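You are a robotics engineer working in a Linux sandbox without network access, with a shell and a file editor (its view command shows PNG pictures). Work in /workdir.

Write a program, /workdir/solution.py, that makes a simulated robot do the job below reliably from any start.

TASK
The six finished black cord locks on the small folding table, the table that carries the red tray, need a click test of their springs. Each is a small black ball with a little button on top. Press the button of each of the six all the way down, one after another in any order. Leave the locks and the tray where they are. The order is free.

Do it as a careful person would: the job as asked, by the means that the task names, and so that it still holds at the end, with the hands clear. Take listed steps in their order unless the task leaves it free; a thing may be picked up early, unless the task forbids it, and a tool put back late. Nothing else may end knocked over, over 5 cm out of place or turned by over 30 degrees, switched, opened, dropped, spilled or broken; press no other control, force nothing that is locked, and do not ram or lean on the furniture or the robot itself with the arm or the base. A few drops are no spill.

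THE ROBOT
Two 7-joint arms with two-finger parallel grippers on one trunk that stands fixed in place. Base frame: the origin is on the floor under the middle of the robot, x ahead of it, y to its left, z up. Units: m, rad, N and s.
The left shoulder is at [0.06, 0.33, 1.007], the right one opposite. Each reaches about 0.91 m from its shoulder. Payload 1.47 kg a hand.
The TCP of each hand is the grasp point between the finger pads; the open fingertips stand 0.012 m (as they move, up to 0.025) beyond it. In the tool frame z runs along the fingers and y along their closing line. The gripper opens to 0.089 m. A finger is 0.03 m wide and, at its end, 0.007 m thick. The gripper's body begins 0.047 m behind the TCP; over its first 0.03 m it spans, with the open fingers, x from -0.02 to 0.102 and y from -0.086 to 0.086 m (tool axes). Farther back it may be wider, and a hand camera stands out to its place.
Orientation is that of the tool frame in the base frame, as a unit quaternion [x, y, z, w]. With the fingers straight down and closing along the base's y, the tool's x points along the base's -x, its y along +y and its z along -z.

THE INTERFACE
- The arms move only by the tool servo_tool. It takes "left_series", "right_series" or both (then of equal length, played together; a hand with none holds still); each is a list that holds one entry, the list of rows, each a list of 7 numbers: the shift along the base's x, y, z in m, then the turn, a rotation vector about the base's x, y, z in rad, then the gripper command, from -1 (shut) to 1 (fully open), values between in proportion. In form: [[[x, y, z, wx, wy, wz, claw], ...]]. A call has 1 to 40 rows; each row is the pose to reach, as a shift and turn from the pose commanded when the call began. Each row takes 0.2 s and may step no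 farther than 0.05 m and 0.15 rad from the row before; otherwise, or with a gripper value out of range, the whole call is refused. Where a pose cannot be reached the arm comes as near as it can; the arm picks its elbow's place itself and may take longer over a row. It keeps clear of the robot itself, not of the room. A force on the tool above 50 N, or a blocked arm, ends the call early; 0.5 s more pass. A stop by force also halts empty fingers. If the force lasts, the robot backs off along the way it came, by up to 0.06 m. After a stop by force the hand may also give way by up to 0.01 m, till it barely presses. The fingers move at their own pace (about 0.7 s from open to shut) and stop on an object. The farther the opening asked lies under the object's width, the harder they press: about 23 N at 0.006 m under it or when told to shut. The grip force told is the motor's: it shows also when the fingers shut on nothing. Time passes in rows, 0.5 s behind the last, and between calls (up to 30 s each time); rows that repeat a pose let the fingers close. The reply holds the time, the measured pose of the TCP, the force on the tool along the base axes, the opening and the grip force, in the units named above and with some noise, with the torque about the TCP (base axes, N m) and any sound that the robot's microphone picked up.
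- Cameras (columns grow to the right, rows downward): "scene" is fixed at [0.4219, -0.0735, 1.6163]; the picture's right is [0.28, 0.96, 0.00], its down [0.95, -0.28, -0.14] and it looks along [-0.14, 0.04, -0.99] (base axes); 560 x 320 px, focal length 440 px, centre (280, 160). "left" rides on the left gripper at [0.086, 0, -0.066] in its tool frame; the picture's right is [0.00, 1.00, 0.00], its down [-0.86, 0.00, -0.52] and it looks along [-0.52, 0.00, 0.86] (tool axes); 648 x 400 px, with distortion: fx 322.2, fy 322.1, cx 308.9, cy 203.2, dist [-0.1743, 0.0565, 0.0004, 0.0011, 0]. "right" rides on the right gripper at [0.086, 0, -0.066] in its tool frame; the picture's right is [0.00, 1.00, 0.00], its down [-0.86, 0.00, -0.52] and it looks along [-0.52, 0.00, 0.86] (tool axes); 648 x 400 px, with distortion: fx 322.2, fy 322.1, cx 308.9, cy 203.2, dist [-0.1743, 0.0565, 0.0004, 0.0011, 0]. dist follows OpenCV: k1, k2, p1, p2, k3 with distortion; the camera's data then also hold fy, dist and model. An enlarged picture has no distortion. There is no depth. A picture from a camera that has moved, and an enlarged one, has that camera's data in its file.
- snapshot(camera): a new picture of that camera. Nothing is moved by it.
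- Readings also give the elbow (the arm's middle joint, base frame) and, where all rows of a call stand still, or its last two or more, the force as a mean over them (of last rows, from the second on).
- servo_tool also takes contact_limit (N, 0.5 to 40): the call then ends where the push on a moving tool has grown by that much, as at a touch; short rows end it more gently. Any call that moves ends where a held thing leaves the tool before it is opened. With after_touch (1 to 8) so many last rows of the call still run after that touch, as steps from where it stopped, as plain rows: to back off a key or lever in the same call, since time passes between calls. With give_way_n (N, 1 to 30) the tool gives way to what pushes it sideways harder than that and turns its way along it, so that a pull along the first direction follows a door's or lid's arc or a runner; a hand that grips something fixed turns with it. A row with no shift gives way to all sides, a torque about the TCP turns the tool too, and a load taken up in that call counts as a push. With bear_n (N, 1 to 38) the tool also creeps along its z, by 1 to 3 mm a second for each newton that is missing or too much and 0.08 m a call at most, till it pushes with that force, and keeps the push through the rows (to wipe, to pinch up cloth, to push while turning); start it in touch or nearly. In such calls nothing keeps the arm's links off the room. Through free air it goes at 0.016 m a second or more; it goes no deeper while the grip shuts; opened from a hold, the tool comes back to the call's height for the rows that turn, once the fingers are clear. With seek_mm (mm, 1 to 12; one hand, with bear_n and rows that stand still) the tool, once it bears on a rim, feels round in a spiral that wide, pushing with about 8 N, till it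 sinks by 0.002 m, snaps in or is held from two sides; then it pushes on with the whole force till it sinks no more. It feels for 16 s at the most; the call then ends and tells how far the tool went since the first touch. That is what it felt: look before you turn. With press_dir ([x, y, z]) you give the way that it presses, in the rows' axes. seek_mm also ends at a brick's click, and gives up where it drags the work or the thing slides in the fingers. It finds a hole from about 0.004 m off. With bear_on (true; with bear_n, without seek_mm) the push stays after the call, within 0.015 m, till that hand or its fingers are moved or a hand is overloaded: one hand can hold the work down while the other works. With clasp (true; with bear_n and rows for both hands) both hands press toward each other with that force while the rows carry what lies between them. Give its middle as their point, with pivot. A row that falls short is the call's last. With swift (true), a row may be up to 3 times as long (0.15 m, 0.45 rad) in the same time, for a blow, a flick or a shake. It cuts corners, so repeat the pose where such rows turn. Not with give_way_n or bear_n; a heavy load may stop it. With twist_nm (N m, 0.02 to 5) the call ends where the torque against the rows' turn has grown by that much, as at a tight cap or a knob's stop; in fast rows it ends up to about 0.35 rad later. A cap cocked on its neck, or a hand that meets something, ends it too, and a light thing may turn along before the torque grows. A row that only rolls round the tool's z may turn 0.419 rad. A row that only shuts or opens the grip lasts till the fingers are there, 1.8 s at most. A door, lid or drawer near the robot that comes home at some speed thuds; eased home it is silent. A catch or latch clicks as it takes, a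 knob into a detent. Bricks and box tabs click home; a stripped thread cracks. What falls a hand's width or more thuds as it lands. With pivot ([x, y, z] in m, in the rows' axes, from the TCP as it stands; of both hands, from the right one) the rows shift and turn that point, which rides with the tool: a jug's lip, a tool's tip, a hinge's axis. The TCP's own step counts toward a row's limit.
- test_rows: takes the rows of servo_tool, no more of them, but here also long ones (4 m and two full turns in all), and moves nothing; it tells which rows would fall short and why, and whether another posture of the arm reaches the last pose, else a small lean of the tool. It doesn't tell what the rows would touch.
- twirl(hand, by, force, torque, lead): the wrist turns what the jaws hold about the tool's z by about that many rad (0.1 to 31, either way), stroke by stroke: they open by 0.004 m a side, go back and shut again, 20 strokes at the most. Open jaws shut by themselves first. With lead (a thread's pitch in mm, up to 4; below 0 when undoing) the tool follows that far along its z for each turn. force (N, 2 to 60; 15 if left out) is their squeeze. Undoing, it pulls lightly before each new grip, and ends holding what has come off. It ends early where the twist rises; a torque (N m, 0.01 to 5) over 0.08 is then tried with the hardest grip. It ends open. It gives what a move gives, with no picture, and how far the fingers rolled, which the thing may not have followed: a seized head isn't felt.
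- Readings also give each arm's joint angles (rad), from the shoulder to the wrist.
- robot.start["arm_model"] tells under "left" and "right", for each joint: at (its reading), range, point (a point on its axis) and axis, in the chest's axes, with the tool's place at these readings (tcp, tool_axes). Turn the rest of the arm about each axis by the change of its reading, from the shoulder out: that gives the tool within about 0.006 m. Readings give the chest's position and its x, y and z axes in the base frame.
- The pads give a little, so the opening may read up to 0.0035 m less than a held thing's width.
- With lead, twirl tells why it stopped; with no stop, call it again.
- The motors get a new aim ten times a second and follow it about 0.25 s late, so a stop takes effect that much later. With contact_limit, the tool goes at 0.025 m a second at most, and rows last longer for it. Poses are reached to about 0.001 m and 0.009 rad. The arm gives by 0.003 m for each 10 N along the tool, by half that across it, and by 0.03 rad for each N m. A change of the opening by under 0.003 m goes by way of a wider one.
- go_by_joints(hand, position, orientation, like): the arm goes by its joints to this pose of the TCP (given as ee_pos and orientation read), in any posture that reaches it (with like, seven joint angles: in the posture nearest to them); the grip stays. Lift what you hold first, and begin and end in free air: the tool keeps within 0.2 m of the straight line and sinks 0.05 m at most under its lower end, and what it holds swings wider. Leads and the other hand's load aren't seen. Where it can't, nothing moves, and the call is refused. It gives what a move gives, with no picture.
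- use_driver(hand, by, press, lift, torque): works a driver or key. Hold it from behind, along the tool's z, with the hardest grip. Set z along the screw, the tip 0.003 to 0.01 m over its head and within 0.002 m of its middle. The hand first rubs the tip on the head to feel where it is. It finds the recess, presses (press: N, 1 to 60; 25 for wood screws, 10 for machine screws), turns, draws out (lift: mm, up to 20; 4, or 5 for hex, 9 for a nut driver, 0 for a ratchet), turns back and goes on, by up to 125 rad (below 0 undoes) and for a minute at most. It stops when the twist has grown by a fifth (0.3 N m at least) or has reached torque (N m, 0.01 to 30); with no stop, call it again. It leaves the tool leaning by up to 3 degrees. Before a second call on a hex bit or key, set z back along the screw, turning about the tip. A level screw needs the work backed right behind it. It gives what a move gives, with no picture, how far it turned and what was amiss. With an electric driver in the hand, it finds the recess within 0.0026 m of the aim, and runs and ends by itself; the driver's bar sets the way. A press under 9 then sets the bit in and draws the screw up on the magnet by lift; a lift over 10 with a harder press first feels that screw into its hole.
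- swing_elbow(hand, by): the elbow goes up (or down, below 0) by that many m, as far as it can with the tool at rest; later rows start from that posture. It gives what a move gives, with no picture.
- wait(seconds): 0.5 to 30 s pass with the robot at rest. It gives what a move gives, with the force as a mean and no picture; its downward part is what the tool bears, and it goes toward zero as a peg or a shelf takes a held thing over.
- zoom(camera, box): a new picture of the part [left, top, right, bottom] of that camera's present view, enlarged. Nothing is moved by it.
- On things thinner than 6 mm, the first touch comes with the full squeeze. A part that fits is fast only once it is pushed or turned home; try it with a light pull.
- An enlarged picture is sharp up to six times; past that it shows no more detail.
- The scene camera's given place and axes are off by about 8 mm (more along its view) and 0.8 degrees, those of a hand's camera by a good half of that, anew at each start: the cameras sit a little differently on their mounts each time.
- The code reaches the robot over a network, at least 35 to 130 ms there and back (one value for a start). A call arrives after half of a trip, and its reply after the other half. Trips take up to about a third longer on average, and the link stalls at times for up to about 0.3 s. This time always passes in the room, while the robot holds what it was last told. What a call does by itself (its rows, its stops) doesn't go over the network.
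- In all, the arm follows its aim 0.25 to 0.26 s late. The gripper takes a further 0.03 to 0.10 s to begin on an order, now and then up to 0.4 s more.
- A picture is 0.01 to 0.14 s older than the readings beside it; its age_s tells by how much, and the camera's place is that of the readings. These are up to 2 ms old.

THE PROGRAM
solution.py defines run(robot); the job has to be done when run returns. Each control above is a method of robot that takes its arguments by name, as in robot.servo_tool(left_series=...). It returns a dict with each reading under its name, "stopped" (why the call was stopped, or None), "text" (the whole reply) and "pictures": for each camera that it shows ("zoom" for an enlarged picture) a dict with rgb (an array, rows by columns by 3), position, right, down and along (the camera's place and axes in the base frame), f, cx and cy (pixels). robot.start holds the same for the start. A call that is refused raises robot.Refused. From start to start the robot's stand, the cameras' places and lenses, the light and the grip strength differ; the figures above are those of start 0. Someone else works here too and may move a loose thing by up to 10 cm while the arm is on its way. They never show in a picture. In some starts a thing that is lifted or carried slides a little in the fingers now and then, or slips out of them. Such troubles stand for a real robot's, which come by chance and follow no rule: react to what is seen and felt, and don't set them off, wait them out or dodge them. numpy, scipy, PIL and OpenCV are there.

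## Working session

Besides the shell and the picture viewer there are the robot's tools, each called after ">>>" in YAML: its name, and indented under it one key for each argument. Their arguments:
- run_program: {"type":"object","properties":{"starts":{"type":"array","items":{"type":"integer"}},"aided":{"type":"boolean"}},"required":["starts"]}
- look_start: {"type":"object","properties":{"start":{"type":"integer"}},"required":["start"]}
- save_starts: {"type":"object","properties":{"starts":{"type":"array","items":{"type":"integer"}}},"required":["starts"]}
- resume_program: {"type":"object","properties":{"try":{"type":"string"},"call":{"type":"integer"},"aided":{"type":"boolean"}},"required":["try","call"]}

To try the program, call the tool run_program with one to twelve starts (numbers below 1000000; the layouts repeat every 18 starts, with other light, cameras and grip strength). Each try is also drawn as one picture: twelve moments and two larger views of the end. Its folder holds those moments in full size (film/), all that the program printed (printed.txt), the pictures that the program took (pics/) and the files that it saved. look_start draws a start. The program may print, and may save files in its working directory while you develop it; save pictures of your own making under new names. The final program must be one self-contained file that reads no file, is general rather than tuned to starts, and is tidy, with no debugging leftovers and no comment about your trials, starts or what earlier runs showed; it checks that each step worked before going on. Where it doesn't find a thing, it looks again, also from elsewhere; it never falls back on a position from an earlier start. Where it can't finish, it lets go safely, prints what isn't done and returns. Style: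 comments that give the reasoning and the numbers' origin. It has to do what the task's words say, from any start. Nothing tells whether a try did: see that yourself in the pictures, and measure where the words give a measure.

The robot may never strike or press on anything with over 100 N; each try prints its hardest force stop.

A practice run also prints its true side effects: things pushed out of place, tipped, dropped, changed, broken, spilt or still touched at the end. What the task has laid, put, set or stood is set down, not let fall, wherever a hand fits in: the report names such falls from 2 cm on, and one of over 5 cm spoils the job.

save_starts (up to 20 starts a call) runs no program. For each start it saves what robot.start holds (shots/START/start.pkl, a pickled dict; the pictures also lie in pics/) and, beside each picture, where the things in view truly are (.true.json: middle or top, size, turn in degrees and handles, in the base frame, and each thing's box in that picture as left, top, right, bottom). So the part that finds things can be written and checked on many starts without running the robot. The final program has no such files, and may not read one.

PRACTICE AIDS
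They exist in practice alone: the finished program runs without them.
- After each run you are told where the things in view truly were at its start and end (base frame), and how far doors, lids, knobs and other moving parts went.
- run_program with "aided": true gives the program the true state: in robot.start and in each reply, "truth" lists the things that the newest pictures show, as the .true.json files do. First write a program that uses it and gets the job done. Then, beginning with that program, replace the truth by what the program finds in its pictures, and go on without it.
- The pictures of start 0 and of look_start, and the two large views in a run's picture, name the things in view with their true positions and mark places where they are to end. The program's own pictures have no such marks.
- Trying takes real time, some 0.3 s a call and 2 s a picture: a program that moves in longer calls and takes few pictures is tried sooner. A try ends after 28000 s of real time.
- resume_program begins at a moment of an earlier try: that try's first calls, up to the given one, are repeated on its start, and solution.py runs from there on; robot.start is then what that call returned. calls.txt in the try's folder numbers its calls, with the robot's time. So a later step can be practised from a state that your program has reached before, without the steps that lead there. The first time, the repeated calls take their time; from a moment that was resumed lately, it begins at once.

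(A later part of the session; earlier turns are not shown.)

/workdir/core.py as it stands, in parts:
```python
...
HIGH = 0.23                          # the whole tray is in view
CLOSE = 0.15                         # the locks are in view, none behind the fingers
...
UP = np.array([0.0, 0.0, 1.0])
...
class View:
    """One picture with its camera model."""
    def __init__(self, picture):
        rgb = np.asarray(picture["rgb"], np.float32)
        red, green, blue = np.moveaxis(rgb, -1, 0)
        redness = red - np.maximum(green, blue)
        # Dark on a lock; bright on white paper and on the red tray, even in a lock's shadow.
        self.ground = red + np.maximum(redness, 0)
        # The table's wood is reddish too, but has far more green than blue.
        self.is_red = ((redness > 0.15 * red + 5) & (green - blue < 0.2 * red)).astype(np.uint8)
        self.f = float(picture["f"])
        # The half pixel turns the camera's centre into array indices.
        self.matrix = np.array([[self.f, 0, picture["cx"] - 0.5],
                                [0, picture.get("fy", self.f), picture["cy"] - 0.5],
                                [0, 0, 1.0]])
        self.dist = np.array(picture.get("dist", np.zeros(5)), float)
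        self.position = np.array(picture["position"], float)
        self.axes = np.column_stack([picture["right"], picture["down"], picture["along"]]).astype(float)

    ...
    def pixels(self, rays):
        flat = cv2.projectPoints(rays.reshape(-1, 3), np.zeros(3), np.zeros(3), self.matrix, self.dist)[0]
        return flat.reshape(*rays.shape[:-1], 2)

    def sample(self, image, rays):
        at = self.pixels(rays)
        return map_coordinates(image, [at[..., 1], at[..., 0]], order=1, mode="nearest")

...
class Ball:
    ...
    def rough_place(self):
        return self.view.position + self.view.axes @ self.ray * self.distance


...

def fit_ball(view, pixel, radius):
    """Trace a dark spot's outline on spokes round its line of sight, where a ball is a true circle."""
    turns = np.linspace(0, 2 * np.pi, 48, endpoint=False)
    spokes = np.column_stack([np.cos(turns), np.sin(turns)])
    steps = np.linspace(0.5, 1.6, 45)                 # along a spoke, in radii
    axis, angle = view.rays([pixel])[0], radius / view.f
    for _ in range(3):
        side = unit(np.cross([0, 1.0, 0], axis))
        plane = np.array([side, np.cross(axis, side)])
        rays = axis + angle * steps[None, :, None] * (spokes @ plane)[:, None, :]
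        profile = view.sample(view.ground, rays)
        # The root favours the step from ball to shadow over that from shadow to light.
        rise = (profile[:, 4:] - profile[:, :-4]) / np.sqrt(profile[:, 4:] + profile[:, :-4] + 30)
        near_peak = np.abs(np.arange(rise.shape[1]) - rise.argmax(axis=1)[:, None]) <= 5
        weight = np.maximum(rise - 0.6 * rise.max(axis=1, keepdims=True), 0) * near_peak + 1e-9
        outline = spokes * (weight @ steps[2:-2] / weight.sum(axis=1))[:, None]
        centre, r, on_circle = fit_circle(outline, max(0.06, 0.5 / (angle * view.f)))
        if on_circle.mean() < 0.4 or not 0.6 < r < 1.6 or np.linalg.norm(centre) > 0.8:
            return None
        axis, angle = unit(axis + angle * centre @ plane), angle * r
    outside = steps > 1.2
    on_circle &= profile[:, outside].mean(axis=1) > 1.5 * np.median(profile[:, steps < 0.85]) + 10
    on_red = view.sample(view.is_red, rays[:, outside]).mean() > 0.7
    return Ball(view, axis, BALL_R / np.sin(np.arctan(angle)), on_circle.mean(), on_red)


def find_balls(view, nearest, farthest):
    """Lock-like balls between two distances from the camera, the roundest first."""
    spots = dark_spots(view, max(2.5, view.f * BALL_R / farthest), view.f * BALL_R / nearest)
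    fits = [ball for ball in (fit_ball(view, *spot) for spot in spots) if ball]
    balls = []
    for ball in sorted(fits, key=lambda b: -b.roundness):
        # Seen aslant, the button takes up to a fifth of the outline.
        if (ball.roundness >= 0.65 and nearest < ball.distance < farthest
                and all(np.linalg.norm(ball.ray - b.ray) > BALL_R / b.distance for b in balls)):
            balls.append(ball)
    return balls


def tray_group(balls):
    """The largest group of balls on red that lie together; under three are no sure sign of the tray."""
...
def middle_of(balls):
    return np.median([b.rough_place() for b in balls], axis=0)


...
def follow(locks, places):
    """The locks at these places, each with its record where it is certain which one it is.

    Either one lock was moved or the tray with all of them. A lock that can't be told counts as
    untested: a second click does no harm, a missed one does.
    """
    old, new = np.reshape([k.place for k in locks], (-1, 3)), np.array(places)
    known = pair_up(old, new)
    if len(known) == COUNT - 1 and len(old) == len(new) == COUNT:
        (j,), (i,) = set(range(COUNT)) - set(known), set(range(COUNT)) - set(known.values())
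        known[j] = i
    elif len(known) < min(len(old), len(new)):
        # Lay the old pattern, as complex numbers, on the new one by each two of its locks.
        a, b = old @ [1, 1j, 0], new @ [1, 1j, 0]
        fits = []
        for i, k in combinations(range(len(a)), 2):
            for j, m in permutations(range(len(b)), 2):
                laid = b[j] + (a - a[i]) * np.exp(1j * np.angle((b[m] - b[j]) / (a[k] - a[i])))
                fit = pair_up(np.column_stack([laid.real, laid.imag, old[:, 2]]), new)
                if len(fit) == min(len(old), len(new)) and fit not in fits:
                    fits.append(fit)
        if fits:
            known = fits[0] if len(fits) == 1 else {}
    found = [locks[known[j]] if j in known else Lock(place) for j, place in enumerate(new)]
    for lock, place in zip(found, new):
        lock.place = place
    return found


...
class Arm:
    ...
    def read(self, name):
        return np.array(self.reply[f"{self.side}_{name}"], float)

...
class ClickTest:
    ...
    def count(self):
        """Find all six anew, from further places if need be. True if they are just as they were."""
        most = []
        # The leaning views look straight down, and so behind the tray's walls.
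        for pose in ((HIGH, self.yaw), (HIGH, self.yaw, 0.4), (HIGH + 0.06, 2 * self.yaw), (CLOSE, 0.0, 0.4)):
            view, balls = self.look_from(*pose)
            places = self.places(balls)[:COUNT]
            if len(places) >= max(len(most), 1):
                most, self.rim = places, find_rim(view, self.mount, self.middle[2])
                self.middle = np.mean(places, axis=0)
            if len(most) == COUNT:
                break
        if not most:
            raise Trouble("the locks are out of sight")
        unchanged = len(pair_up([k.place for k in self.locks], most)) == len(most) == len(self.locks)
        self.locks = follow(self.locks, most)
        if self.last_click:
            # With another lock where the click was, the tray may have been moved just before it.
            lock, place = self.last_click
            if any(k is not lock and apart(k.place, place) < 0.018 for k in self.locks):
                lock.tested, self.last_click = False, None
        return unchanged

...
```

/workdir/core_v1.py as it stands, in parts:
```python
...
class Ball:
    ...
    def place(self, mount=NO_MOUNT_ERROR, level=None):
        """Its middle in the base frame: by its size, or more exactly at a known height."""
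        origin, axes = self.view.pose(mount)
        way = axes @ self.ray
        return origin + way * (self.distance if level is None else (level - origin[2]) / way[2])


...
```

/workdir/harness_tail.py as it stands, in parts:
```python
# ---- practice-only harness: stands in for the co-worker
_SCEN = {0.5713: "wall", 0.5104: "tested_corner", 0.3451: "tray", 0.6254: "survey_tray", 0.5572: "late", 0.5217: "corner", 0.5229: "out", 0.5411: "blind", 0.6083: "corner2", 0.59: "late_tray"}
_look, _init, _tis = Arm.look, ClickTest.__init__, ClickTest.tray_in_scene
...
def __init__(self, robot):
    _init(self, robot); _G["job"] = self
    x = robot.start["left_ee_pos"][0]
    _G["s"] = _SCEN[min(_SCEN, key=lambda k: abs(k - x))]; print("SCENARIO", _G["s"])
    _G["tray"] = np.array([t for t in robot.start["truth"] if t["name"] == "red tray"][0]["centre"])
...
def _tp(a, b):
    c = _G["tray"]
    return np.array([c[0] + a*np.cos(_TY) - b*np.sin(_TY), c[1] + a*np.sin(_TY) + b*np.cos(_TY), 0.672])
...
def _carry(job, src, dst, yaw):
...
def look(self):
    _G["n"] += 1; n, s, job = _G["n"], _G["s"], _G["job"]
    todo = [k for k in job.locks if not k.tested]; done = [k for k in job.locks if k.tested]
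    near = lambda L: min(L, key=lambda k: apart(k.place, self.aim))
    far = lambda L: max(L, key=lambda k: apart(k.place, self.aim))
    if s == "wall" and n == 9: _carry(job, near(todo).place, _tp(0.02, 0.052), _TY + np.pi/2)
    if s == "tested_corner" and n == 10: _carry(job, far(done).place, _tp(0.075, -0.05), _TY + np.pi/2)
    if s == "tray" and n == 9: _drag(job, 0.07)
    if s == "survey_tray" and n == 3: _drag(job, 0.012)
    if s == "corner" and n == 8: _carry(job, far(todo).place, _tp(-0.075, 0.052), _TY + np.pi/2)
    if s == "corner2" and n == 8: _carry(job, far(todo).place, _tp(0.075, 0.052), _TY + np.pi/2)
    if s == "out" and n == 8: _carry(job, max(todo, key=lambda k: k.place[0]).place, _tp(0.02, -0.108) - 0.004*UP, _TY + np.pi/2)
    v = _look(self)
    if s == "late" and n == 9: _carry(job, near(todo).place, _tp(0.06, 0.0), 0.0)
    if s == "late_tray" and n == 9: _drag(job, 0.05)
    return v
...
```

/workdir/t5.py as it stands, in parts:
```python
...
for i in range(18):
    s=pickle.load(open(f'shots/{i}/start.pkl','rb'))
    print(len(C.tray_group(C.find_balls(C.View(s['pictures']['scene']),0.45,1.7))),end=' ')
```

View /workdir/runs/009_start909/film.png

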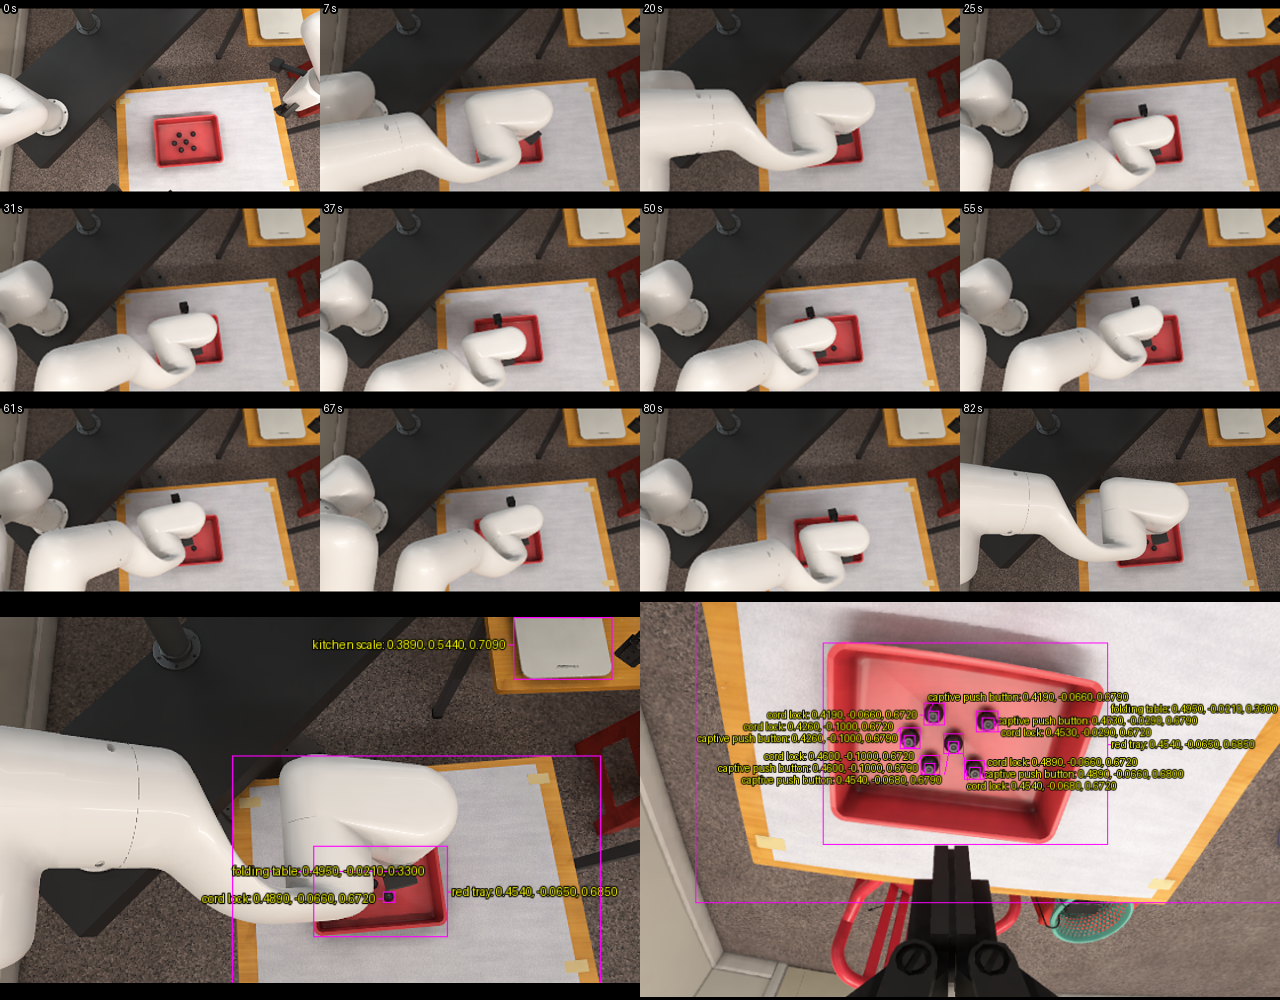

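```bash
cd /workdir && cat > t8.py <<'EOF'
import pickle, numpy as np, cv2
from PIL import Image
import core as C
log=[l for l in pickle.load(open('runs/008_start6/log.pkl','rb')) if l['tag'].startswith('snapshot')]
P=np.array([0.547,-0.122,0.668]); tiles=[]
for k in range(12,60):
    v=C.View(log[k]['pic']); rgb=log[k]['pic']['rgb']
    p=v.pixels(v.axes.T@(P-v.position)); u,w=np.round(p).astype(int)
    if not(30<u<618 and 30<w<370): continue
    g=rgb[w-6:w+7,u-6:u+7,0].astype(float).mean()
    if g>110 or abs(u-312)<45 and w>235: continue
    d=np.linalg.norm(P-v.position); r=v.f*C.BALL_R/d
    b=C.fit_ball(v,(u,w),r)
    print(k,(u,w),round(d,3),b and (round(b.distance,3),round(b.roundness,2)))
    c=rgb[w-30:w+30,u-30:u+30]; gr=np.clip(v.ground[w-30:w+30,u-30:u+30]/1.3,0,255).astype(np.uint8)
    gg=c[...,1]
    tiles.append(cv2.resize(np.vstack([c,np.dstack([gr]*3),np.dstack([gg]*3)]),None,fx=4,fy=4,interpolation=cv2.INTER_CUBIC))
Image.fromarray(np.hstack(tiles[:6])).save('my/out6b.png')
EOF
python t8.py
```

```text
15 (np.int64(244), np.int64(276)) 0.256 (np.float64(0.273), np.float64(0.62))
19 (np.int64(245), np.int64(277)) 0.255 (np.float64(0.279), np.float64(0.67))
20 (np.int64(312), np.int64(198)) 0.173 (np.float64(0.161), np.float64(0.58))
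24 (np.int64(244), np.int64(277)) 0.254 (np.float64(0.273), np.float64(0.65))
28 (np.int64(245), np.int64(278)) 0.254 (np.float64(0.274), np.float64(0.65))
37 (np.int64(245), np.int64(277)) 0.255 (np.float64(0.274), np.float64(0.67))
38 (np.int64(313), np.int64(197)) 0.172 (np.float64(0.163), np.float64(0.58))
42 (np.int64(243), np.int64(278)) 0.254 (np.float64(0.271), np.float64(0.65))
46 (np.int64(243), np.int64(277)) 0.254 (np.float64(0.27), np.float64(0.6))
55 (np.int64(243), np.int64(278)) 0.255 (np.float64(0.275), np.float64(0.65))
59 (np.int64(244), np.int64(279)) 0.255 (np.float64(0.274), np.float64(0.65))
```

View /workdir/my/out6b.png

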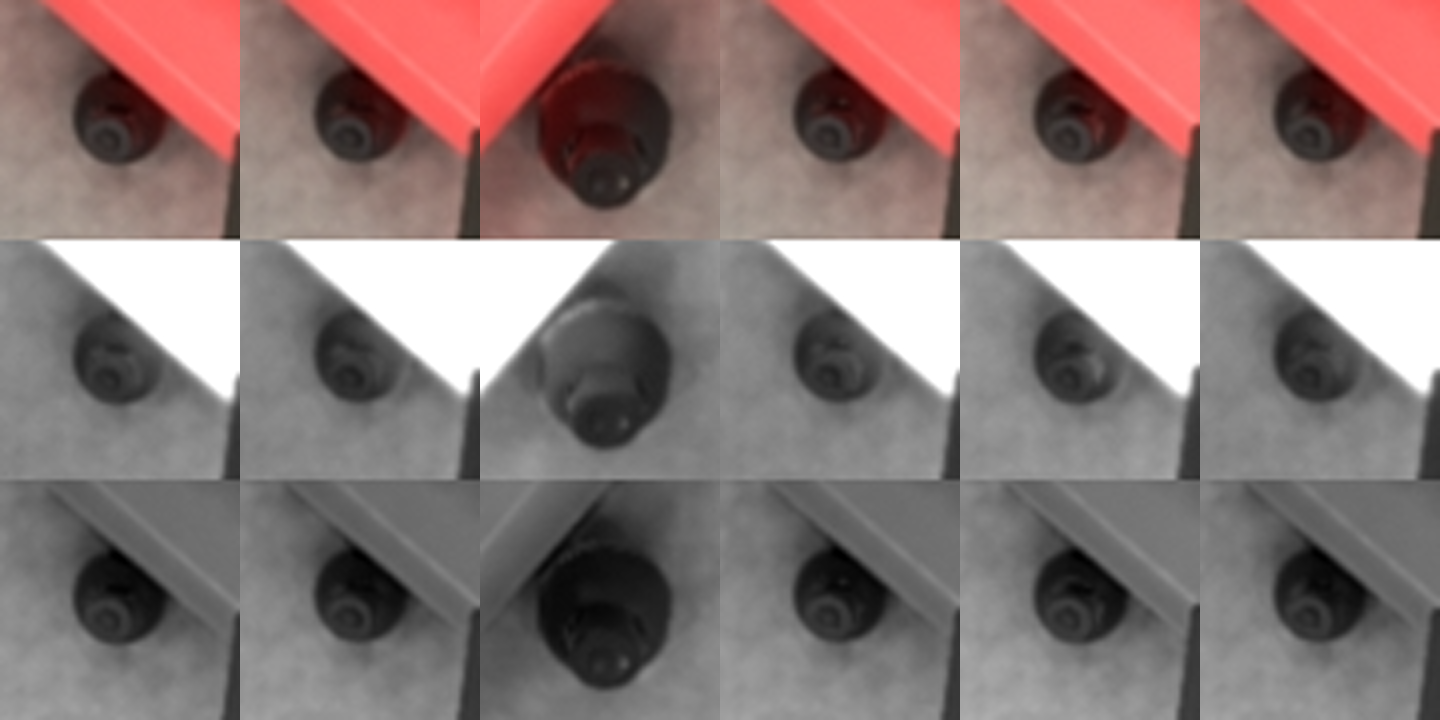

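```bash
cd /workdir && python - <<'EOF'
s = open('core.py').read()
def rep(old, new):
    global s
    assert s.count(old) == 1, old
    s = s.replace(old, new)
rep('''        self.ground = red + np.maximum(redness, 0)
''', '''        self.ground = red + np.maximum(redness, 0)
        # Beside the tray a lock mirrors the red wall, and only green tells it from the paper.
        self.green = green
''')
rep('def fit_ball(view, pixel, radius):', 'def fit_ball(view, image, pixel, radius):')
rep('profile = view.sample(view.ground, rays)', 'profile = view.sample(image, rays)')
rep('''    fits = [ball for ball in (fit_ball(view, *spot) for spot in spots) if ball]
    balls = []
    for ball in sorted(fits, key=lambda b: -b.roundness):
''', '''    fits = []
    for spot in spots:
        fits.append(fit_ball(view, view.ground, *spot))
        if not (fits[-1] and fits[-1].on_red):
            fits.append(fit_ball(view, view.green, *spot))
    balls = []
    for ball in sorted(filter(None, fits), key=lambda b: -b.roundness):
''')
rep('''        # The leaning views look straight down, and so behind the tray's walls.
        for pose in ((HIGH, self.yaw), (HIGH, self.yaw, 0.4), (HIGH + 0.06, 2 * self.yaw), (CLOSE, 0.0, 0.4)):
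''', '''        # The leaning views look straight down, into the tray's corners; the last four from beyond its walls.
        poses = [(HIGH, self.yaw), (HIGH, self.yaw, 0.4), (HIGH + 0.06, 2 * self.yaw), (CLOSE, 0.0, 0.4)]
        poses += [(HIGH, yaw, 0.0, aside) for yaw in (0.0, 4.5 * self.yaw) for aside in (0.36, -0.36)]
        for pose in poses:
''')
open('core.py','w').write(s)
EOF
cat > t9.py <<'EOF'
# old against new detector on every logged picture: what does the green fit add or change?
import pickle, glob, numpy as np, sys
from multiprocessing import Pool
import core as N, core_v2 as O
def one(path):
    out=[]; n=0
    for k,l in enumerate(pickle.load(open(path,'rb'))):
        if not l['tag'].startswith('snapshot') or l['tag'].endswith('scene'): continue
        if '008_start6' in path and k>45: break
        n+=1
        rng=(0.11,0.22) if l['pic']['position'][2]<0.83 else (0.15,0.55)
        a=O.find_balls(O.View(l['pic']),*rng); b=N.find_balls(N.View(l['pic']),*rng)
        new=[x for x in b if all(np.linalg.norm(x.ray-y.ray)>1e-6 for y in a)]
        lost=[y for y in a if all(np.linalg.norm(x.ray-y.ray)>1e-6 for x in b)]
        if new or lost: out.append((path.split('/')[1],k,[(x.rough_place().round(3).tolist(),round(float(x.roundness),2),bool(x.on_red)) for x in new],len(lost)))
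    return n,out
if __name__=='__main__':
    R=Pool(4).map(one,sorted(glob.glob('runs/00[678]*/log.pkl')))
    print(sum(r[0] for r in R),'pictures')
    for _,o in R:
        for x in o: print(x)
EOF
nproc; time python t9.py
```

```text
2
281 pictures
('008_start6', 16, [([0.552, -0.125, 0.653], 0.75, False)], 0)
('008_start6', 20, [([0.552, -0.126, 0.651], 0.75, False)], 1)
('008_start6', 21, [([0.547, -0.128, 0.66], 0.67, False)], 0)
('008_start6', 25, [([0.552, -0.125, 0.652], 0.77, False)], 0)
('008_start6', 29, [([0.551, -0.125, 0.654], 0.79, False)], 0)
('008_start6', 38, [([0.552, -0.126, 0.651], 0.77, False)], 1)
('008_start6', 43, [([0.551, -0.125, 0.654], 0.79, False)], 0)
real	1m37.105s
user	2m35.983s
sys	0m1.508s
```

```bash
cd /workdir && python - <<'EOF'
import pickle, numpy as np
import core as N, core_v2 as O
X={}
for i in range(18):
    s=pickle.load(open(f'shots/{i}/start.pkl','rb')); X[i]=s['left_ee_pos'][0]
    p=s['pictures']['scene']
    a=O.tray_group(O.find_balls(O.View(p),0.45,1.7)); b=N.tray_group(N.find_balls(N.View(p),0.45,1.7))
    print(i,X[i],len(a),len(b),N.middle_of(b).round(3) if b else None)
h=open('harness_tail.py').read()
if 'out2' not in h:
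    h=h.replace('0.59: "late_tray"}', f'0.59: "late_tray", {X[7]}: "out2", {X[8]}: "out3"}}')
    h=h.replace('    v = _look(self)\n', '''    if s == "out2" and n == 8: _carry(job, min(todo, key=lambda k: k.place[0]).place, _tp(-0.01, 0.108) - 0.004*UP, _TY + np.pi/2)
    if s == "out3" and n == 8: _carry(job, min(todo, key=lambda k: k.place[1]).place, _tp(-0.138, 0.0) - 0.004*UP, _TY)
    v = _look(self)
''')
    open('harness_tail.py','w').write(h)
EOF
grep _SCEN harness_tail.py | head -1; cat core.py debug_tail.py harness_tail.py > solution.py
```

```text
0 0.5713 6 6 [ 0.461 -0.068  0.619]
1 0.5104 6 6 [0.468 0.08  0.639]
2 0.3451 6 6 [0.452 0.032 0.614]
3 0.6254 6 6 [ 0.421 -0.067  0.607]
4 0.5572 6 6 [0.445 0.08  0.603]
5 0.5217 6 6 [0.446 0.011 0.603]
6 0.5229 6 6 [ 0.465 -0.072  0.616]
7 0.4524 6 6 [0.436 0.069 0.612]
8 0.5879 6 6 [0.473 0.01  0.635]
9 0.6309 6 6 [ 0.436 -0.072  0.613]
10 0.5133 6 6 [0.451 0.073 0.602]
11 0.565 6 6 [0.464 0.007 0.647]
12 0.5512 6 6 [0.444 0.078 0.641]
13 0.5891 6 6 [ 0.418 -0.007  0.625]
14 0.5791 6 6 [0.437 0.002 0.614]
15 0.5411 6 6 [0.451 0.003 0.631]
16 0.6083 6 6 [0.471 0.    0.646]
17 0.59 6 6 [0.444 0.009 0.593]
_SCEN = {0.5713: "wall", 0.5104: "tested_corner", 0.3451: "tray", 0.6254: "survey_tray", 0.5572: "late", 0.5217: "corner", 0.5229: "out", 0.5411: "blind", 0.6083: "corner2", 0.59: "late_tray", 0.4524: "out2", 0.5879: "out3"}
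```

>>> run_program:
  starts: [6,7,8]
  aided: true

```text
start 6: the program ran to its end; ended at 155 s after 91 calls; force stops 0; side effects: black lock was pushed out of place; picture: runs/010_start6/film.png
truly, at the start (base frame, m): captive push button middle [0.453, -0.068, 0.679], slid to -0.0 (shut 0.0, open 0.003); captive push button middle [0.426, -0.1, 0.679], slid to -0.0 (shut 0.0, open 0.003); captive push button middle [0.459, -0.101, 0.679], slid to -0.0 (shut 0.0, open 0.003); captive push button middle [0.419, -0.067, 0.679], slid to -0.0 (shut 0.0, open 0.003); captive push button middle [0.488, -0.066, 0.68], slid to -0.0 (shut 0.0, open 0.003); captive push button middle [0.453, -0.03, 0.679], slid to -0.0 (shut 0.0, open 0.003); cord lock middle [0.453, -0.03, 0.672], turned 162.0 degrees; cord lock middle [0.488, -0.066, 0.672], turned 178.0 degrees; red tray middle [0.454, -0.065, 0.685], turned 48.0 degrees; cord lock middle [0.453, -0.068, 0.672], turned -171.0 degrees; cord lock middle [0.419, -0.067, 0.672], turned 138.0 degrees; cord lock middle [0.459, -0.101, 0.672], turned 177.0 degrees; cord lock middle [0.426, -0.1, 0.672], turned 123.0 degrees; folding table middle [0.495, -0.021, 0.33], turned 45.0 degrees
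truly, at the end (base frame, m): captive push button middle [0.454, -0.068, 0.679], slid to -0.0 (shut 0.0, open 0.003); captive push button middle [0.427, -0.099, 0.679], slid to -0.0 (shut 0.0, open 0.003); captive push button middle [0.46, -0.101, 0.679], slid to -0.0 (shut 0.0, open 0.003); captive push button middle [0.419, -0.066, 0.679], slid to -0.0 (shut 0.0, open 0.003); captive push button middle [0.549, -0.122, 0.676], slid to -0.0 (shut 0.0, open 0.003); captive push button middle [0.452, -0.03, 0.679], slid to -0.0 (shut 0.0, open 0.003); red tray middle [0.454, -0.065, 0.685], turned 48.0 degrees; cord lock middle [0.454, -0.068, 0.672], turned -171.0 degrees; cord lock middle [0.46, -0.101, 0.672], turned 177.0 degrees; cord lock middle [0.452, -0.03, 0.672], turned 162.0 degrees; cord lock middle [0.549, -0.122, 0.668], turned 170.0 degrees; cord lock middle [0.427, -0.099, 0.672], turned 123.0 degrees; cord lock middle [0.419, -0.066, 0.672], turned 138.0 degrees; folding table middle [0.495, -0.021, 0.33], turned 45.0 degrees
truly, parts that move: captive push button slides from 0 (shut) to 3 (open) mm: -0 at the start, -0 to 3.4 on the way, -0 at the end
SCENARIO out
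tray [ 0.4663 -0.069   0.6544]
cal [6, 6, 6, 6, 6] [-0.  -1.9 -3.7 -9.8 -0.2 -6.4] 0.6728
[ 0.453 -0.069  0.673] yaw 2.54 31.4 True z=0.7050 c=0 F=7.8 off=[0. 0.] now=0.0034
HARNESS moved [ 0.4881 -0.0666  0.672 ] to [ 0.5476 -0.1224  0.668 ]
[ 0.459 -0.101  0.673] yaw 2.54 64.6 True z=0.7052 c=0 F=7.8 off=[-0.8  0.6] now=0.0034
[ 0.426 -0.1    0.673] yaw 2.54 74.4 True z=0.7051 c=0 F=7.3 off=[0.1 0.4] now=0.0034
[ 0.419 -0.067  0.673] yaw 2.54 85.4 True z=0.7052 c=0 F=7.3 off=[0.4 0.4] now=0.0034
[ 0.453 -0.03   0.673] yaw 2.54 96.3 True z=0.7052 c=0 F=7.5 off=[0.  0.2] now=0.0034
Something has been moved; the locks were found anew.
[ 0.547 -0.121  0.673] yaw 1.64 140.6 True z=0.7013 c=0 F=7.1 off=[-0.4 -0.1] now=0.0034
6 of 6 buttons pressed to the stop, each with a click.

start 7: the program ran to its end; ended at 121 s after 66 calls; force stops 0; side effects: black lock was pushed out of place; picture: runs/010_start7/film.png
truly, at the start (base frame, m): captive push button middle [0.453, 0.073, 0.679], slid to -0.0 (shut 0.0, open 0.003); captive push button middle [0.426, 0.041, 0.679], slid to -0.0 (shut 0.0, open 0.003); captive push button middle [0.459, 0.04, 0.679], slid to -0.0 (shut 0.0, open 0.003); captive push button middle [0.419, 0.075, 0.679], slid to -0.0 (shut 0.0, open 0.003); captive push button middle [0.488, 0.075, 0.68], slid to -0.0 (shut 0.0, open 0.003); captive push button middle [0.453, 0.111, 0.679], slid to -0.0 (shut 0.0, open 0.003); cord lock middle [0.453, 0.111, 0.672], turned 162.0 degrees; red tray middle [0.454, 0.076, 0.685], turned 48.0 degrees; cord lock middle [0.453, 0.073, 0.672], turned -171.0 degrees; cord lock middle [0.488, 0.075, 0.672], turned 178.0 degrees; cord lock middle [0.419, 0.075, 0.672], turned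 138.0 degrees; cord lock middle [0.459, 0.04, 0.672], turned 177.0 degrees; cord lock middle [0.426, 0.041, 0.672], turned 123.0 degrees; folding table middle [0.495, 0.12, 0.33], turned 45.0 degrees
truly, at the end (base frame, m): captive push button middle [0.455, 0.072, 0.679], slid to -0.0 (shut 0.0, open 0.003); captive push button middle [0.426, 0.038, 0.679], slid to -0.0 (shut 0.0, open 0.003); captive push button middle [0.461, 0.04, 0.679], slid to -0.0 (shut 0.0, open 0.003); captive push button middle [0.367, 0.141, 0.675], slid to -0.0 (shut 0.0, open 0.003); captive push button middle [0.489, 0.075, 0.68], slid to -0.0 (shut 0.0, open 0.003); captive push button middle [0.454, 0.111, 0.679], slid to -0.0 (shut 0.0, open 0.003); red tray middle [0.454, 0.076, 0.685], turned 48.0 degrees; cord lock middle [0.426, 0.038, 0.672], turned 123.0 degrees; cord lock middle [0.455, 0.072, 0.672], turned -171.0 degrees; cord lock middle [0.461, 0.04, 0.672], turned 177.0 degrees; cord lock middle [0.454, 0.111, 0.672], turned 162.0 degrees; cord lock middle [0.489, 0.075, 0.672], turned 178.0 degrees; cord lock middle [0.367, 0.141, 0.667], turned -120.0 degrees; folding table middle [0.495, 0.12, 0.33], turned 45.0 degrees
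truly, parts that move: captive push button slides from 0 (shut) to 3 (open) mm: -0 at the start, -0 to 3.4 on the way, -0 at the end
SCENARIO out2
tray [0.4379 0.0683 0.6525]
cal [6, 6, 6, 6, 6] [ 4.   0.9 -2.7  2.5 -2.9 -1.9] 0.6727
[0.453 0.072 0.673] yaw -2.54 31.5 True z=0.7051 c=0 F=7.4 off=[-0.1 -1.3] now=0.0034
HARNESS moved [0.4189 0.0724 0.672 ] to [0.367  0.1408 0.668 ]
[0.46  0.039 0.673] yaw -2.54 73.0 True z=0.7052 c=0 F=7.5 off=[-0.2 -0.9] now=0.0034
[0.425 0.037 0.673] yaw -2.54 83.0 True z=0.7052 c=0 F=7.5 off=[ 0.1 -1.9] now=0.0034
Something has been moved; the locks were found anew.
[0.453 0.11  0.673] yaw -2.54 98.2 True z=0.7051 c=0 F=7.1 off=[-0.1 -1.8] now=0.0034
[0.488 0.074 0.673] yaw -2.54 108.3 True z=0.7051 c=0 F=7.4 off=[ 0.1 -1.6] now=0.0034
[0.365 0.138 0.673] yaw -2.39 118.9 True z=0.7009 c=0 F=6.9 off=[-1.  -3.5] now=0.0034
6 of 6 buttons pressed to the stop, each with a click.

start 8: the program ran to its end; ended at 240 s after 141 calls; force stops 0; side effects: black lock was pushed out of place; picture: runs/010_start8/film.png
truly, at the start (base frame, m): captive push button middle [0.488, 0.004, 0.68], slid to -0.0 (shut 0.0, open 0.003); cord lock middle [0.459, -0.03, 0.672], turned 177.0 degrees; cord lock middle [0.488, 0.004, 0.672], turned 178.0 degrees; red tray middle [0.454, 0.005, 0.685], turned 48.0 degrees; folding table middle [0.495, 0.049, 0.33], turned 45.0 degrees
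truly, at the end (base frame, m): captive push button middle [0.452, 0.024, 0.674], slid to -0.0 (shut 0.0, open 0.003); captive push button middle [0.427, -0.03, 0.679], slid to -0.0 (shut 0.0, open 0.003); captive push button middle [0.362, -0.098, 0.675], slid to -0.0 (shut 0.0, open 0.003); captive push button middle [0.419, 0.003, 0.679], slid to -0.0 (shut 0.0, open 0.003); captive push button middle [0.489, 0.003, 0.68], slid to -0.0 (shut 0.0, open 0.003); captive push button middle [0.453, 0.04, 0.679], slid to -0.0 (shut 0.0, open 0.003); cord lock middle [0.427, -0.03, 0.672], turned 123.0 degrees; cord lock middle [0.419, 0.003, 0.672], turned 138.0 degrees; red tray middle [0.454, 0.005, 0.685], turned 48.0 degrees; cord lock middle [0.452, 0.017, 0.673], turned -178.0 degrees; cord lock middle [0.453, 0.04, 0.672], turned 162.0 degrees; cord lock middle [0.489, 0.003, 0.672], turned 178.0 degrees; cord lock middle [0.363, -0.098, 0.668], turned -169.0 degrees; folding table middle [0.495, 0.049, 0.33], turned 45.0 degrees
truly, parts that move: captive push button slides from 0 (shut) to 3 (open) mm: -0 at the start, -0 to 3.4 on the way, -0 at the end
SCENARIO out3
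tray [0.4623 0.0124 0.6704]
cal [6, 6, 6, 6, 6] [ 0.5  1.8 -3.5 -0.7 -1.1 -4.5] 0.6727
[0.453 0.002 0.673] yaw -2.54 31.9 True z=0.7050 c=0 F=7.1 off=[0.7 0. ] now=0.0034
HARNESS moved [ 0.4594 -0.0311  0.672 ] to [ 0.3617 -0.0976  0.668 ]
Something has been moved; the locks were found anew.
[ 0.426 -0.03   0.673] yaw -2.54 78.6 True z=0.7050 c=0 F=7.4 off=[-0.3 -0.9] now=0.0034
[0.418 0.003 0.673] yaw -2.54 88.7 True z=0.7050 c=0 F=7.4 off=[ 0.3 -1.1] now=0.0034
[0.45  0.019 0.673] yaw -2.54 98.9 False z=0.7068 c=0 F=2.3 off=[ 1.8 -7.7] now=-0.0 | z=0.7066 c=0 F=7.3 off=[ 1.2 -7.8] now=-0.0
Starting with a fresh look, as the lock at [0.45  0.019 0.673] gave no click and stop.
cal [5, 5, 4, 5, 5] [-0.7  1.3 -3.8 -3.3  1.2 -3.4] 0.673
[0.488 0.003 0.673] yaw -2.54 135.2 True z=0.7053 c=0 F=7.2 off=[ 0.6 -1.3] now=0.0034
[0.453 0.039 0.673] yaw -2.54 145.3 True z=0.7050 c=0 F=6.9 off=[-0.1 -2.4] now=0.0034
[ 0.365 -0.099  0.673] yaw -0.74 160.8 True z=0.7017 c=1 F=0.7 off=[ 2.3 -1.3] now=0.0029 | z=0.7010 c=0 F=6.7 off=[ 1.3 -2. ] now=0.0034 | z=0.7006 c=0 F=11.4 off=[ 2.3 -1.2] now=0.0034
[0.452 0.016 0.673] yaw -2.54 174.6 False z=0.7064 c=0 F=2.4 off=[ 0.2 -8.1] now=-0.0 | z=0.7066 c=0 F=7.5 off=[ 0.8 -8.8] now=-0.0
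Starting with a fresh look, as the lock at [0.452 0.016 0.673] gave no click and stop.
cal [5, 5, 5, 5, 5] [ 0.6  2.6 -3.2  3.  -0.7 -4.3] 0.6729
[0.452 0.017 0.673] yaw -2.54 212.2 False z=0.7065 c=0 F=2.8 off=[ 0.5 -8.9] now=-0.0 | z=0.7064 c=0 F=7.5 off=[-0.1 -8.7] now=-0.0
Starting with a fresh look, as the lock at [0.452 0.017 0.673] gave no click and stop.
cal [5, 5, 5, 5, 5] [ 0.2  1.7 -2.6 -0.5 -0.9 -5.9] 0.6722
5 of 6 buttons pressed to the stop, each with a click.
Not done: the lock at [0.452 0.017 0.672].
```

```bash
cd /workdir && sed -n 1,36p runs/010_start8/calls.txt | cut -c1-220; ls runs/010_start8/pics | head -20; python - <<'EOF'
import pickle, numpy as np
log=pickle.load(open('runs/010_start8/log.pkl','rb'))
for k,l in enumerate(log[:12]):
    T=l['truth'] or []
    print(k,l['tag'],[np.round(t['centre'],3).tolist() for t in T if t['name']=='cord lock' and abs(t['centre'][0]-0.452)<0.004 and -0.01<t['centre'][1]<0.03])
EOF
```

```text
1 0.7 s zoom
2 2.9 s servo_tool
3 5.7 s servo_tool
4 5.8 s snapshot
5 9.9 s servo_tool
6 10.1 s snapshot
7 13.0 s servo_tool
8 13.2 s snapshot
9 15.5 s servo_tool
10 15.6 s snapshot
11 17.9 s servo_tool
12 18.1 s snapshot
13 20.4 s servo_tool
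14 20.5 s snapshot
15 23.1 s servo_tool
16 23.3 s snapshot
17 26.1 s servo_tool
18 28.7 s servo_tool
19 30.3 s servo_tool
20 31.9 s servo_tool
21 33.3 s servo_tool
22 35.3 s servo_tool
23 37.6 s servo_tool
24 39.8 s servo_tool
25 42.4 s servo_tool
26 44.3 s servo_tool
27 48.7 s servo_tool
28 51.0 s servo_tool
29 54.4 s servo_tool
30 56.0 s servo_tool
31 58.4 s servo_tool
32 58.5 s snapshot
33 61.0 s servo_tool
34 61.1 s snapshot
35 63.5 s servo_tool
36 63.6 s snapshot
000_left.json
000_left.png
000_right.json
000_right.png
000_scene.json
000_scene.png
001_zoom.json
001_zoom.png
005_left.json
005_left.png
007_left.json
007_left.png
010_left.json
010_left.png
012_left.json
012_left.png
014_left.json
014_left.png
017_left.json
017_left.png
0 zoom:zoom [[0.453, 0.002, 0.672]]
1 snapshot:left [[0.453, 0.002, 0.672]]
2 snapshot:left [[0.453, 0.002, 0.672]]
3 snapshot:left [[0.453, 0.002, 0.672]]
4 snapshot:left [[0.453, 0.002, 0.672]]
5 snapshot:left [[0.453, 0.002, 0.672]]
6 snapshot:left [[0.453, 0.002, 0.672]]
7 snapshot:left [[0.453, 0.002, 0.672]]
8 snapshot:left [[0.45, 0.019, 0.673]]
9 snapshot:left [[0.45, 0.019, 0.673]]
10 snapshot:left [[0.45, 0.019, 0.673]]
11 snapshot:left [[0.45, 0.019, 0.673]]
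```

```bash
cd /workdir && cat > solution.py <<'EOF'
import numpy as np
def run(robot):
    r = robot.wait(seconds=1.0)
    print(r["left_ee_pos"], r["left_opening"])
    r = robot.snapshot(camera="left")
    for t in r["truth"]:
        if t["name"] in ("cord lock", "captive push button") and abs(t["centre"][0]-0.452) < 0.005 and -0.01 < t["centre"][1] < 0.033:
            print(t["name"], t["centre"])
EOF
```

```text
(no output)
```

>>> resume_program:
  try: "010_start8"
  call: 22
  aided: true

```text
start 8: the program ran to its end; ended at 37 s after 2 calls; force stops 0; side effects: none; picture: runs/011_start8/film.png
truly, at the start (base frame, m): captive push button middle [0.488, 0.004, 0.68], slid to -0.0 (shut 0.0, open 0.003); cord lock middle [0.459, -0.03, 0.672], turned 177.0 degrees; cord lock middle [0.488, 0.004, 0.672], turned 178.0 degrees; red tray middle [0.454, 0.005, 0.685], turned 48.0 degrees; folding table middle [0.495, 0.049, 0.33], turned 45.0 degrees
truly, at the end (base frame, m): captive push button middle [0.454, 0.002, 0.679], slid to -0.0 (shut 0.0, open 0.003); captive push button middle [0.426, -0.03, 0.679], slid to -0.0 (shut 0.0, open 0.003); captive push button middle [0.46, -0.031, 0.679], slid to -0.0 (shut 0.0, open 0.003); captive push button middle [0.419, 0.004, 0.679], slid to -0.0 (shut 0.0, open 0.003); captive push button middle [0.488, 0.004, 0.68], slid to -0.0 (shut 0.0, open 0.003); captive push button middle [0.453, 0.04, 0.679], slid to -0.0 (shut 0.0, open 0.003); cord lock middle [0.46, -0.031, 0.672], turned 177.0 degrees; red tray middle [0.454, 0.005, 0.685], turned 48.0 degrees; cord lock middle [0.454, 0.002, 0.672], turned -171.0 degrees; cord lock middle [0.426, -0.03, 0.672],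 turned 123.0 degrees; cord lock middle [0.488, 0.004, 0.672], turned 178.0 degrees; cord lock middle [0.419, 0.004, 0.672], turned 138.0 degrees; cord lock middle [0.453, 0.04, 0.672], turned 162.0 degrees; folding table middle [0.495, 0.049, 0.33], turned 45.0 degrees
truly, parts that move: captive push button slides from 0 (shut) to 3 (open) mm: -0 at the start, -0 to -0 on the way, -0 at the end
[0.4592, -0.0303, 0.75] 0.0281
captive push button [0.454, 0.002, 0.679]
cord lock [0.454, 0.002, 0.672]
```

>>> resume_program:
  try: "010_start8"
  call: 25
  aided: true

```text
start 8: the program ran to its end; ended at 44 s after 2 calls; force stops 0; side effects: black lock was pushed out of place; black lock is still touched; picture: runs/012_start8/film.png
truly, at the start (base frame, m): captive push button middle [0.488, 0.004, 0.68], slid to -0.0 (shut 0.0, open 0.003); cord lock middle [0.459, -0.03, 0.672], turned 177.0 degrees; cord lock middle [0.488, 0.004, 0.672], turned 178.0 degrees; red tray middle [0.454, 0.005, 0.685], turned 48.0 degrees; folding table middle [0.495, 0.049, 0.33], turned 45.0 degrees
truly, at the end (base frame, m): captive push button middle [0.452, 0.004, 0.679], slid to -0.0 (shut 0.0, open 0.003); captive push button middle [0.426, -0.03, 0.679], slid to -0.0 (shut 0.0, open 0.003); captive push button middle [0.461, -0.03, 0.759], slid to -0.0 (shut 0.0, open 0.003); captive push button middle [0.419, 0.004, 0.679], slid to -0.0 (shut 0.0, open 0.003); captive push button middle [0.488, 0.004, 0.68], slid to -0.0 (shut 0.0, open 0.003); captive push button middle [0.453, 0.04, 0.679], slid to -0.0 (shut 0.0, open 0.003); cord lock middle [0.461, -0.03, 0.751], turned 177.0 degrees; red tray middle [0.454, 0.005, 0.685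], turned 48.0 degrees; cord lock middle [0.426, -0.03, 0.672], turned 123.0 degrees; cord lock middle [0.452, 0.004, 0.672], turned -171.0 degrees; cord lock middle [0.488, 0.004, 0.672], turned 178.0 degrees; cord lock middle [0.419, 0.004, 0.672], turned 138.0 degrees; cord lock middle [0.453, 0.04, 0.672], turned 162.0 degrees; folding table middle [0.495, 0.049, 0.33], turned 45.0 degrees
truly, parts that move: captive push button slides from 0 (shut) to 3 (open) mm: -0 at the start, -0 to -0 on the way, -0 at the end
[0.4602, -0.0307, 0.7703] 0.0189
captive push button [0.452, 0.004, 0.679]
cord lock [0.452, 0.004, 0.672]
```

>>> resume_program:
  try: "010_start8"
  call: 31
  aided: true

```text
start 8: the program ran to its end; ended at 60 s after 2 calls; force stops 0; side effects: black lock was pushed out of place; picture: runs/013_start8/film.png
truly, at the start (base frame, m): captive push button middle [0.488, 0.004, 0.68], slid to -0.0 (shut 0.0, open 0.003); cord lock middle [0.459, -0.03, 0.672], turned 177.0 degrees; cord lock middle [0.488, 0.004, 0.672], turned 178.0 degrees; red tray middle [0.454, 0.005, 0.685], turned 48.0 degrees; folding table middle [0.495, 0.049, 0.33], turned 45.0 degrees
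truly, at the end (base frame, m): captive push button middle [0.452, 0.004, 0.679], slid to -0.0 (shut 0.0, open 0.003); captive push button middle [0.426, -0.03, 0.679], slid to -0.0 (shut 0.0, open 0.003); captive push button middle [0.419, 0.004, 0.679], slid to -0.0 (shut 0.0, open 0.003); captive push button middle [0.488, 0.004, 0.68], slid to -0.0 (shut 0.0, open 0.003); captive push button middle [0.453, 0.04, 0.679], slid to -0.0 (shut 0.0, open 0.003); red tray middle [0.454, 0.005, 0.685], turned 48.0 degrees; cord lock middle [0.426, -0.03, 0.672], turned 123.0 degrees; cord lock middle [0.452, 0.004, 0.672], turned -171.0 degrees; cord lock middle [0.488, 0.004, 0.672], turned 178.0 degrees; cord lock middle [0.419, 0.004, 0.672], turned 138.0 degrees; cord lock middle [0.453, 0.04, 0.672], turned 162.0 degrees; cord lock middle [0.362, -0.097, 0.667], turned -169.0 degrees; folding table middle [0.495, 0.049, 0.33], turned 45.0 degrees
truly, parts that move: captive push button slides from 0 (shut) to 3 (open) mm: -0 at the start, -0 to -0 on the way, -0 at the end
[0.46, -0.0307, 0.7513] 0.0001
captive push button [0.452, 0.004, 0.679]
cord lock [0.452, 0.004, 0.672]
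```

```bash
cd /workdir && python - <<'EOF'
import pickle, numpy as np, cv2
from PIL import Image
import core as C
log=pickle.load(open('runs/010_start8/log.pkl','rb'))
tiles=[]
for k in (7,8,9,12,13,14):
    l=log[k]; v=C.View(l['pic']); rgb=l['pic']['rgb']
    u,w=v.pixels(v.axes.T@(np.array([0.452,0.012,0.672])-v.position)).round().astype(int)
    u=np.clip(u,90,648-90); w=np.clip(w,70,330)
    tiles.append(cv2.resize(rgb[w-70:w+70,u-90:u+90],None,fx=2.5,fy=2.5,interpolation=cv2.INTER_CUBIC))
Image.fromarray(np.vstack([np.hstack(tiles[:3]),np.hstack(tiles[3:])])).save('my/tip8.png')
EOF
```

```text
(no output)
```

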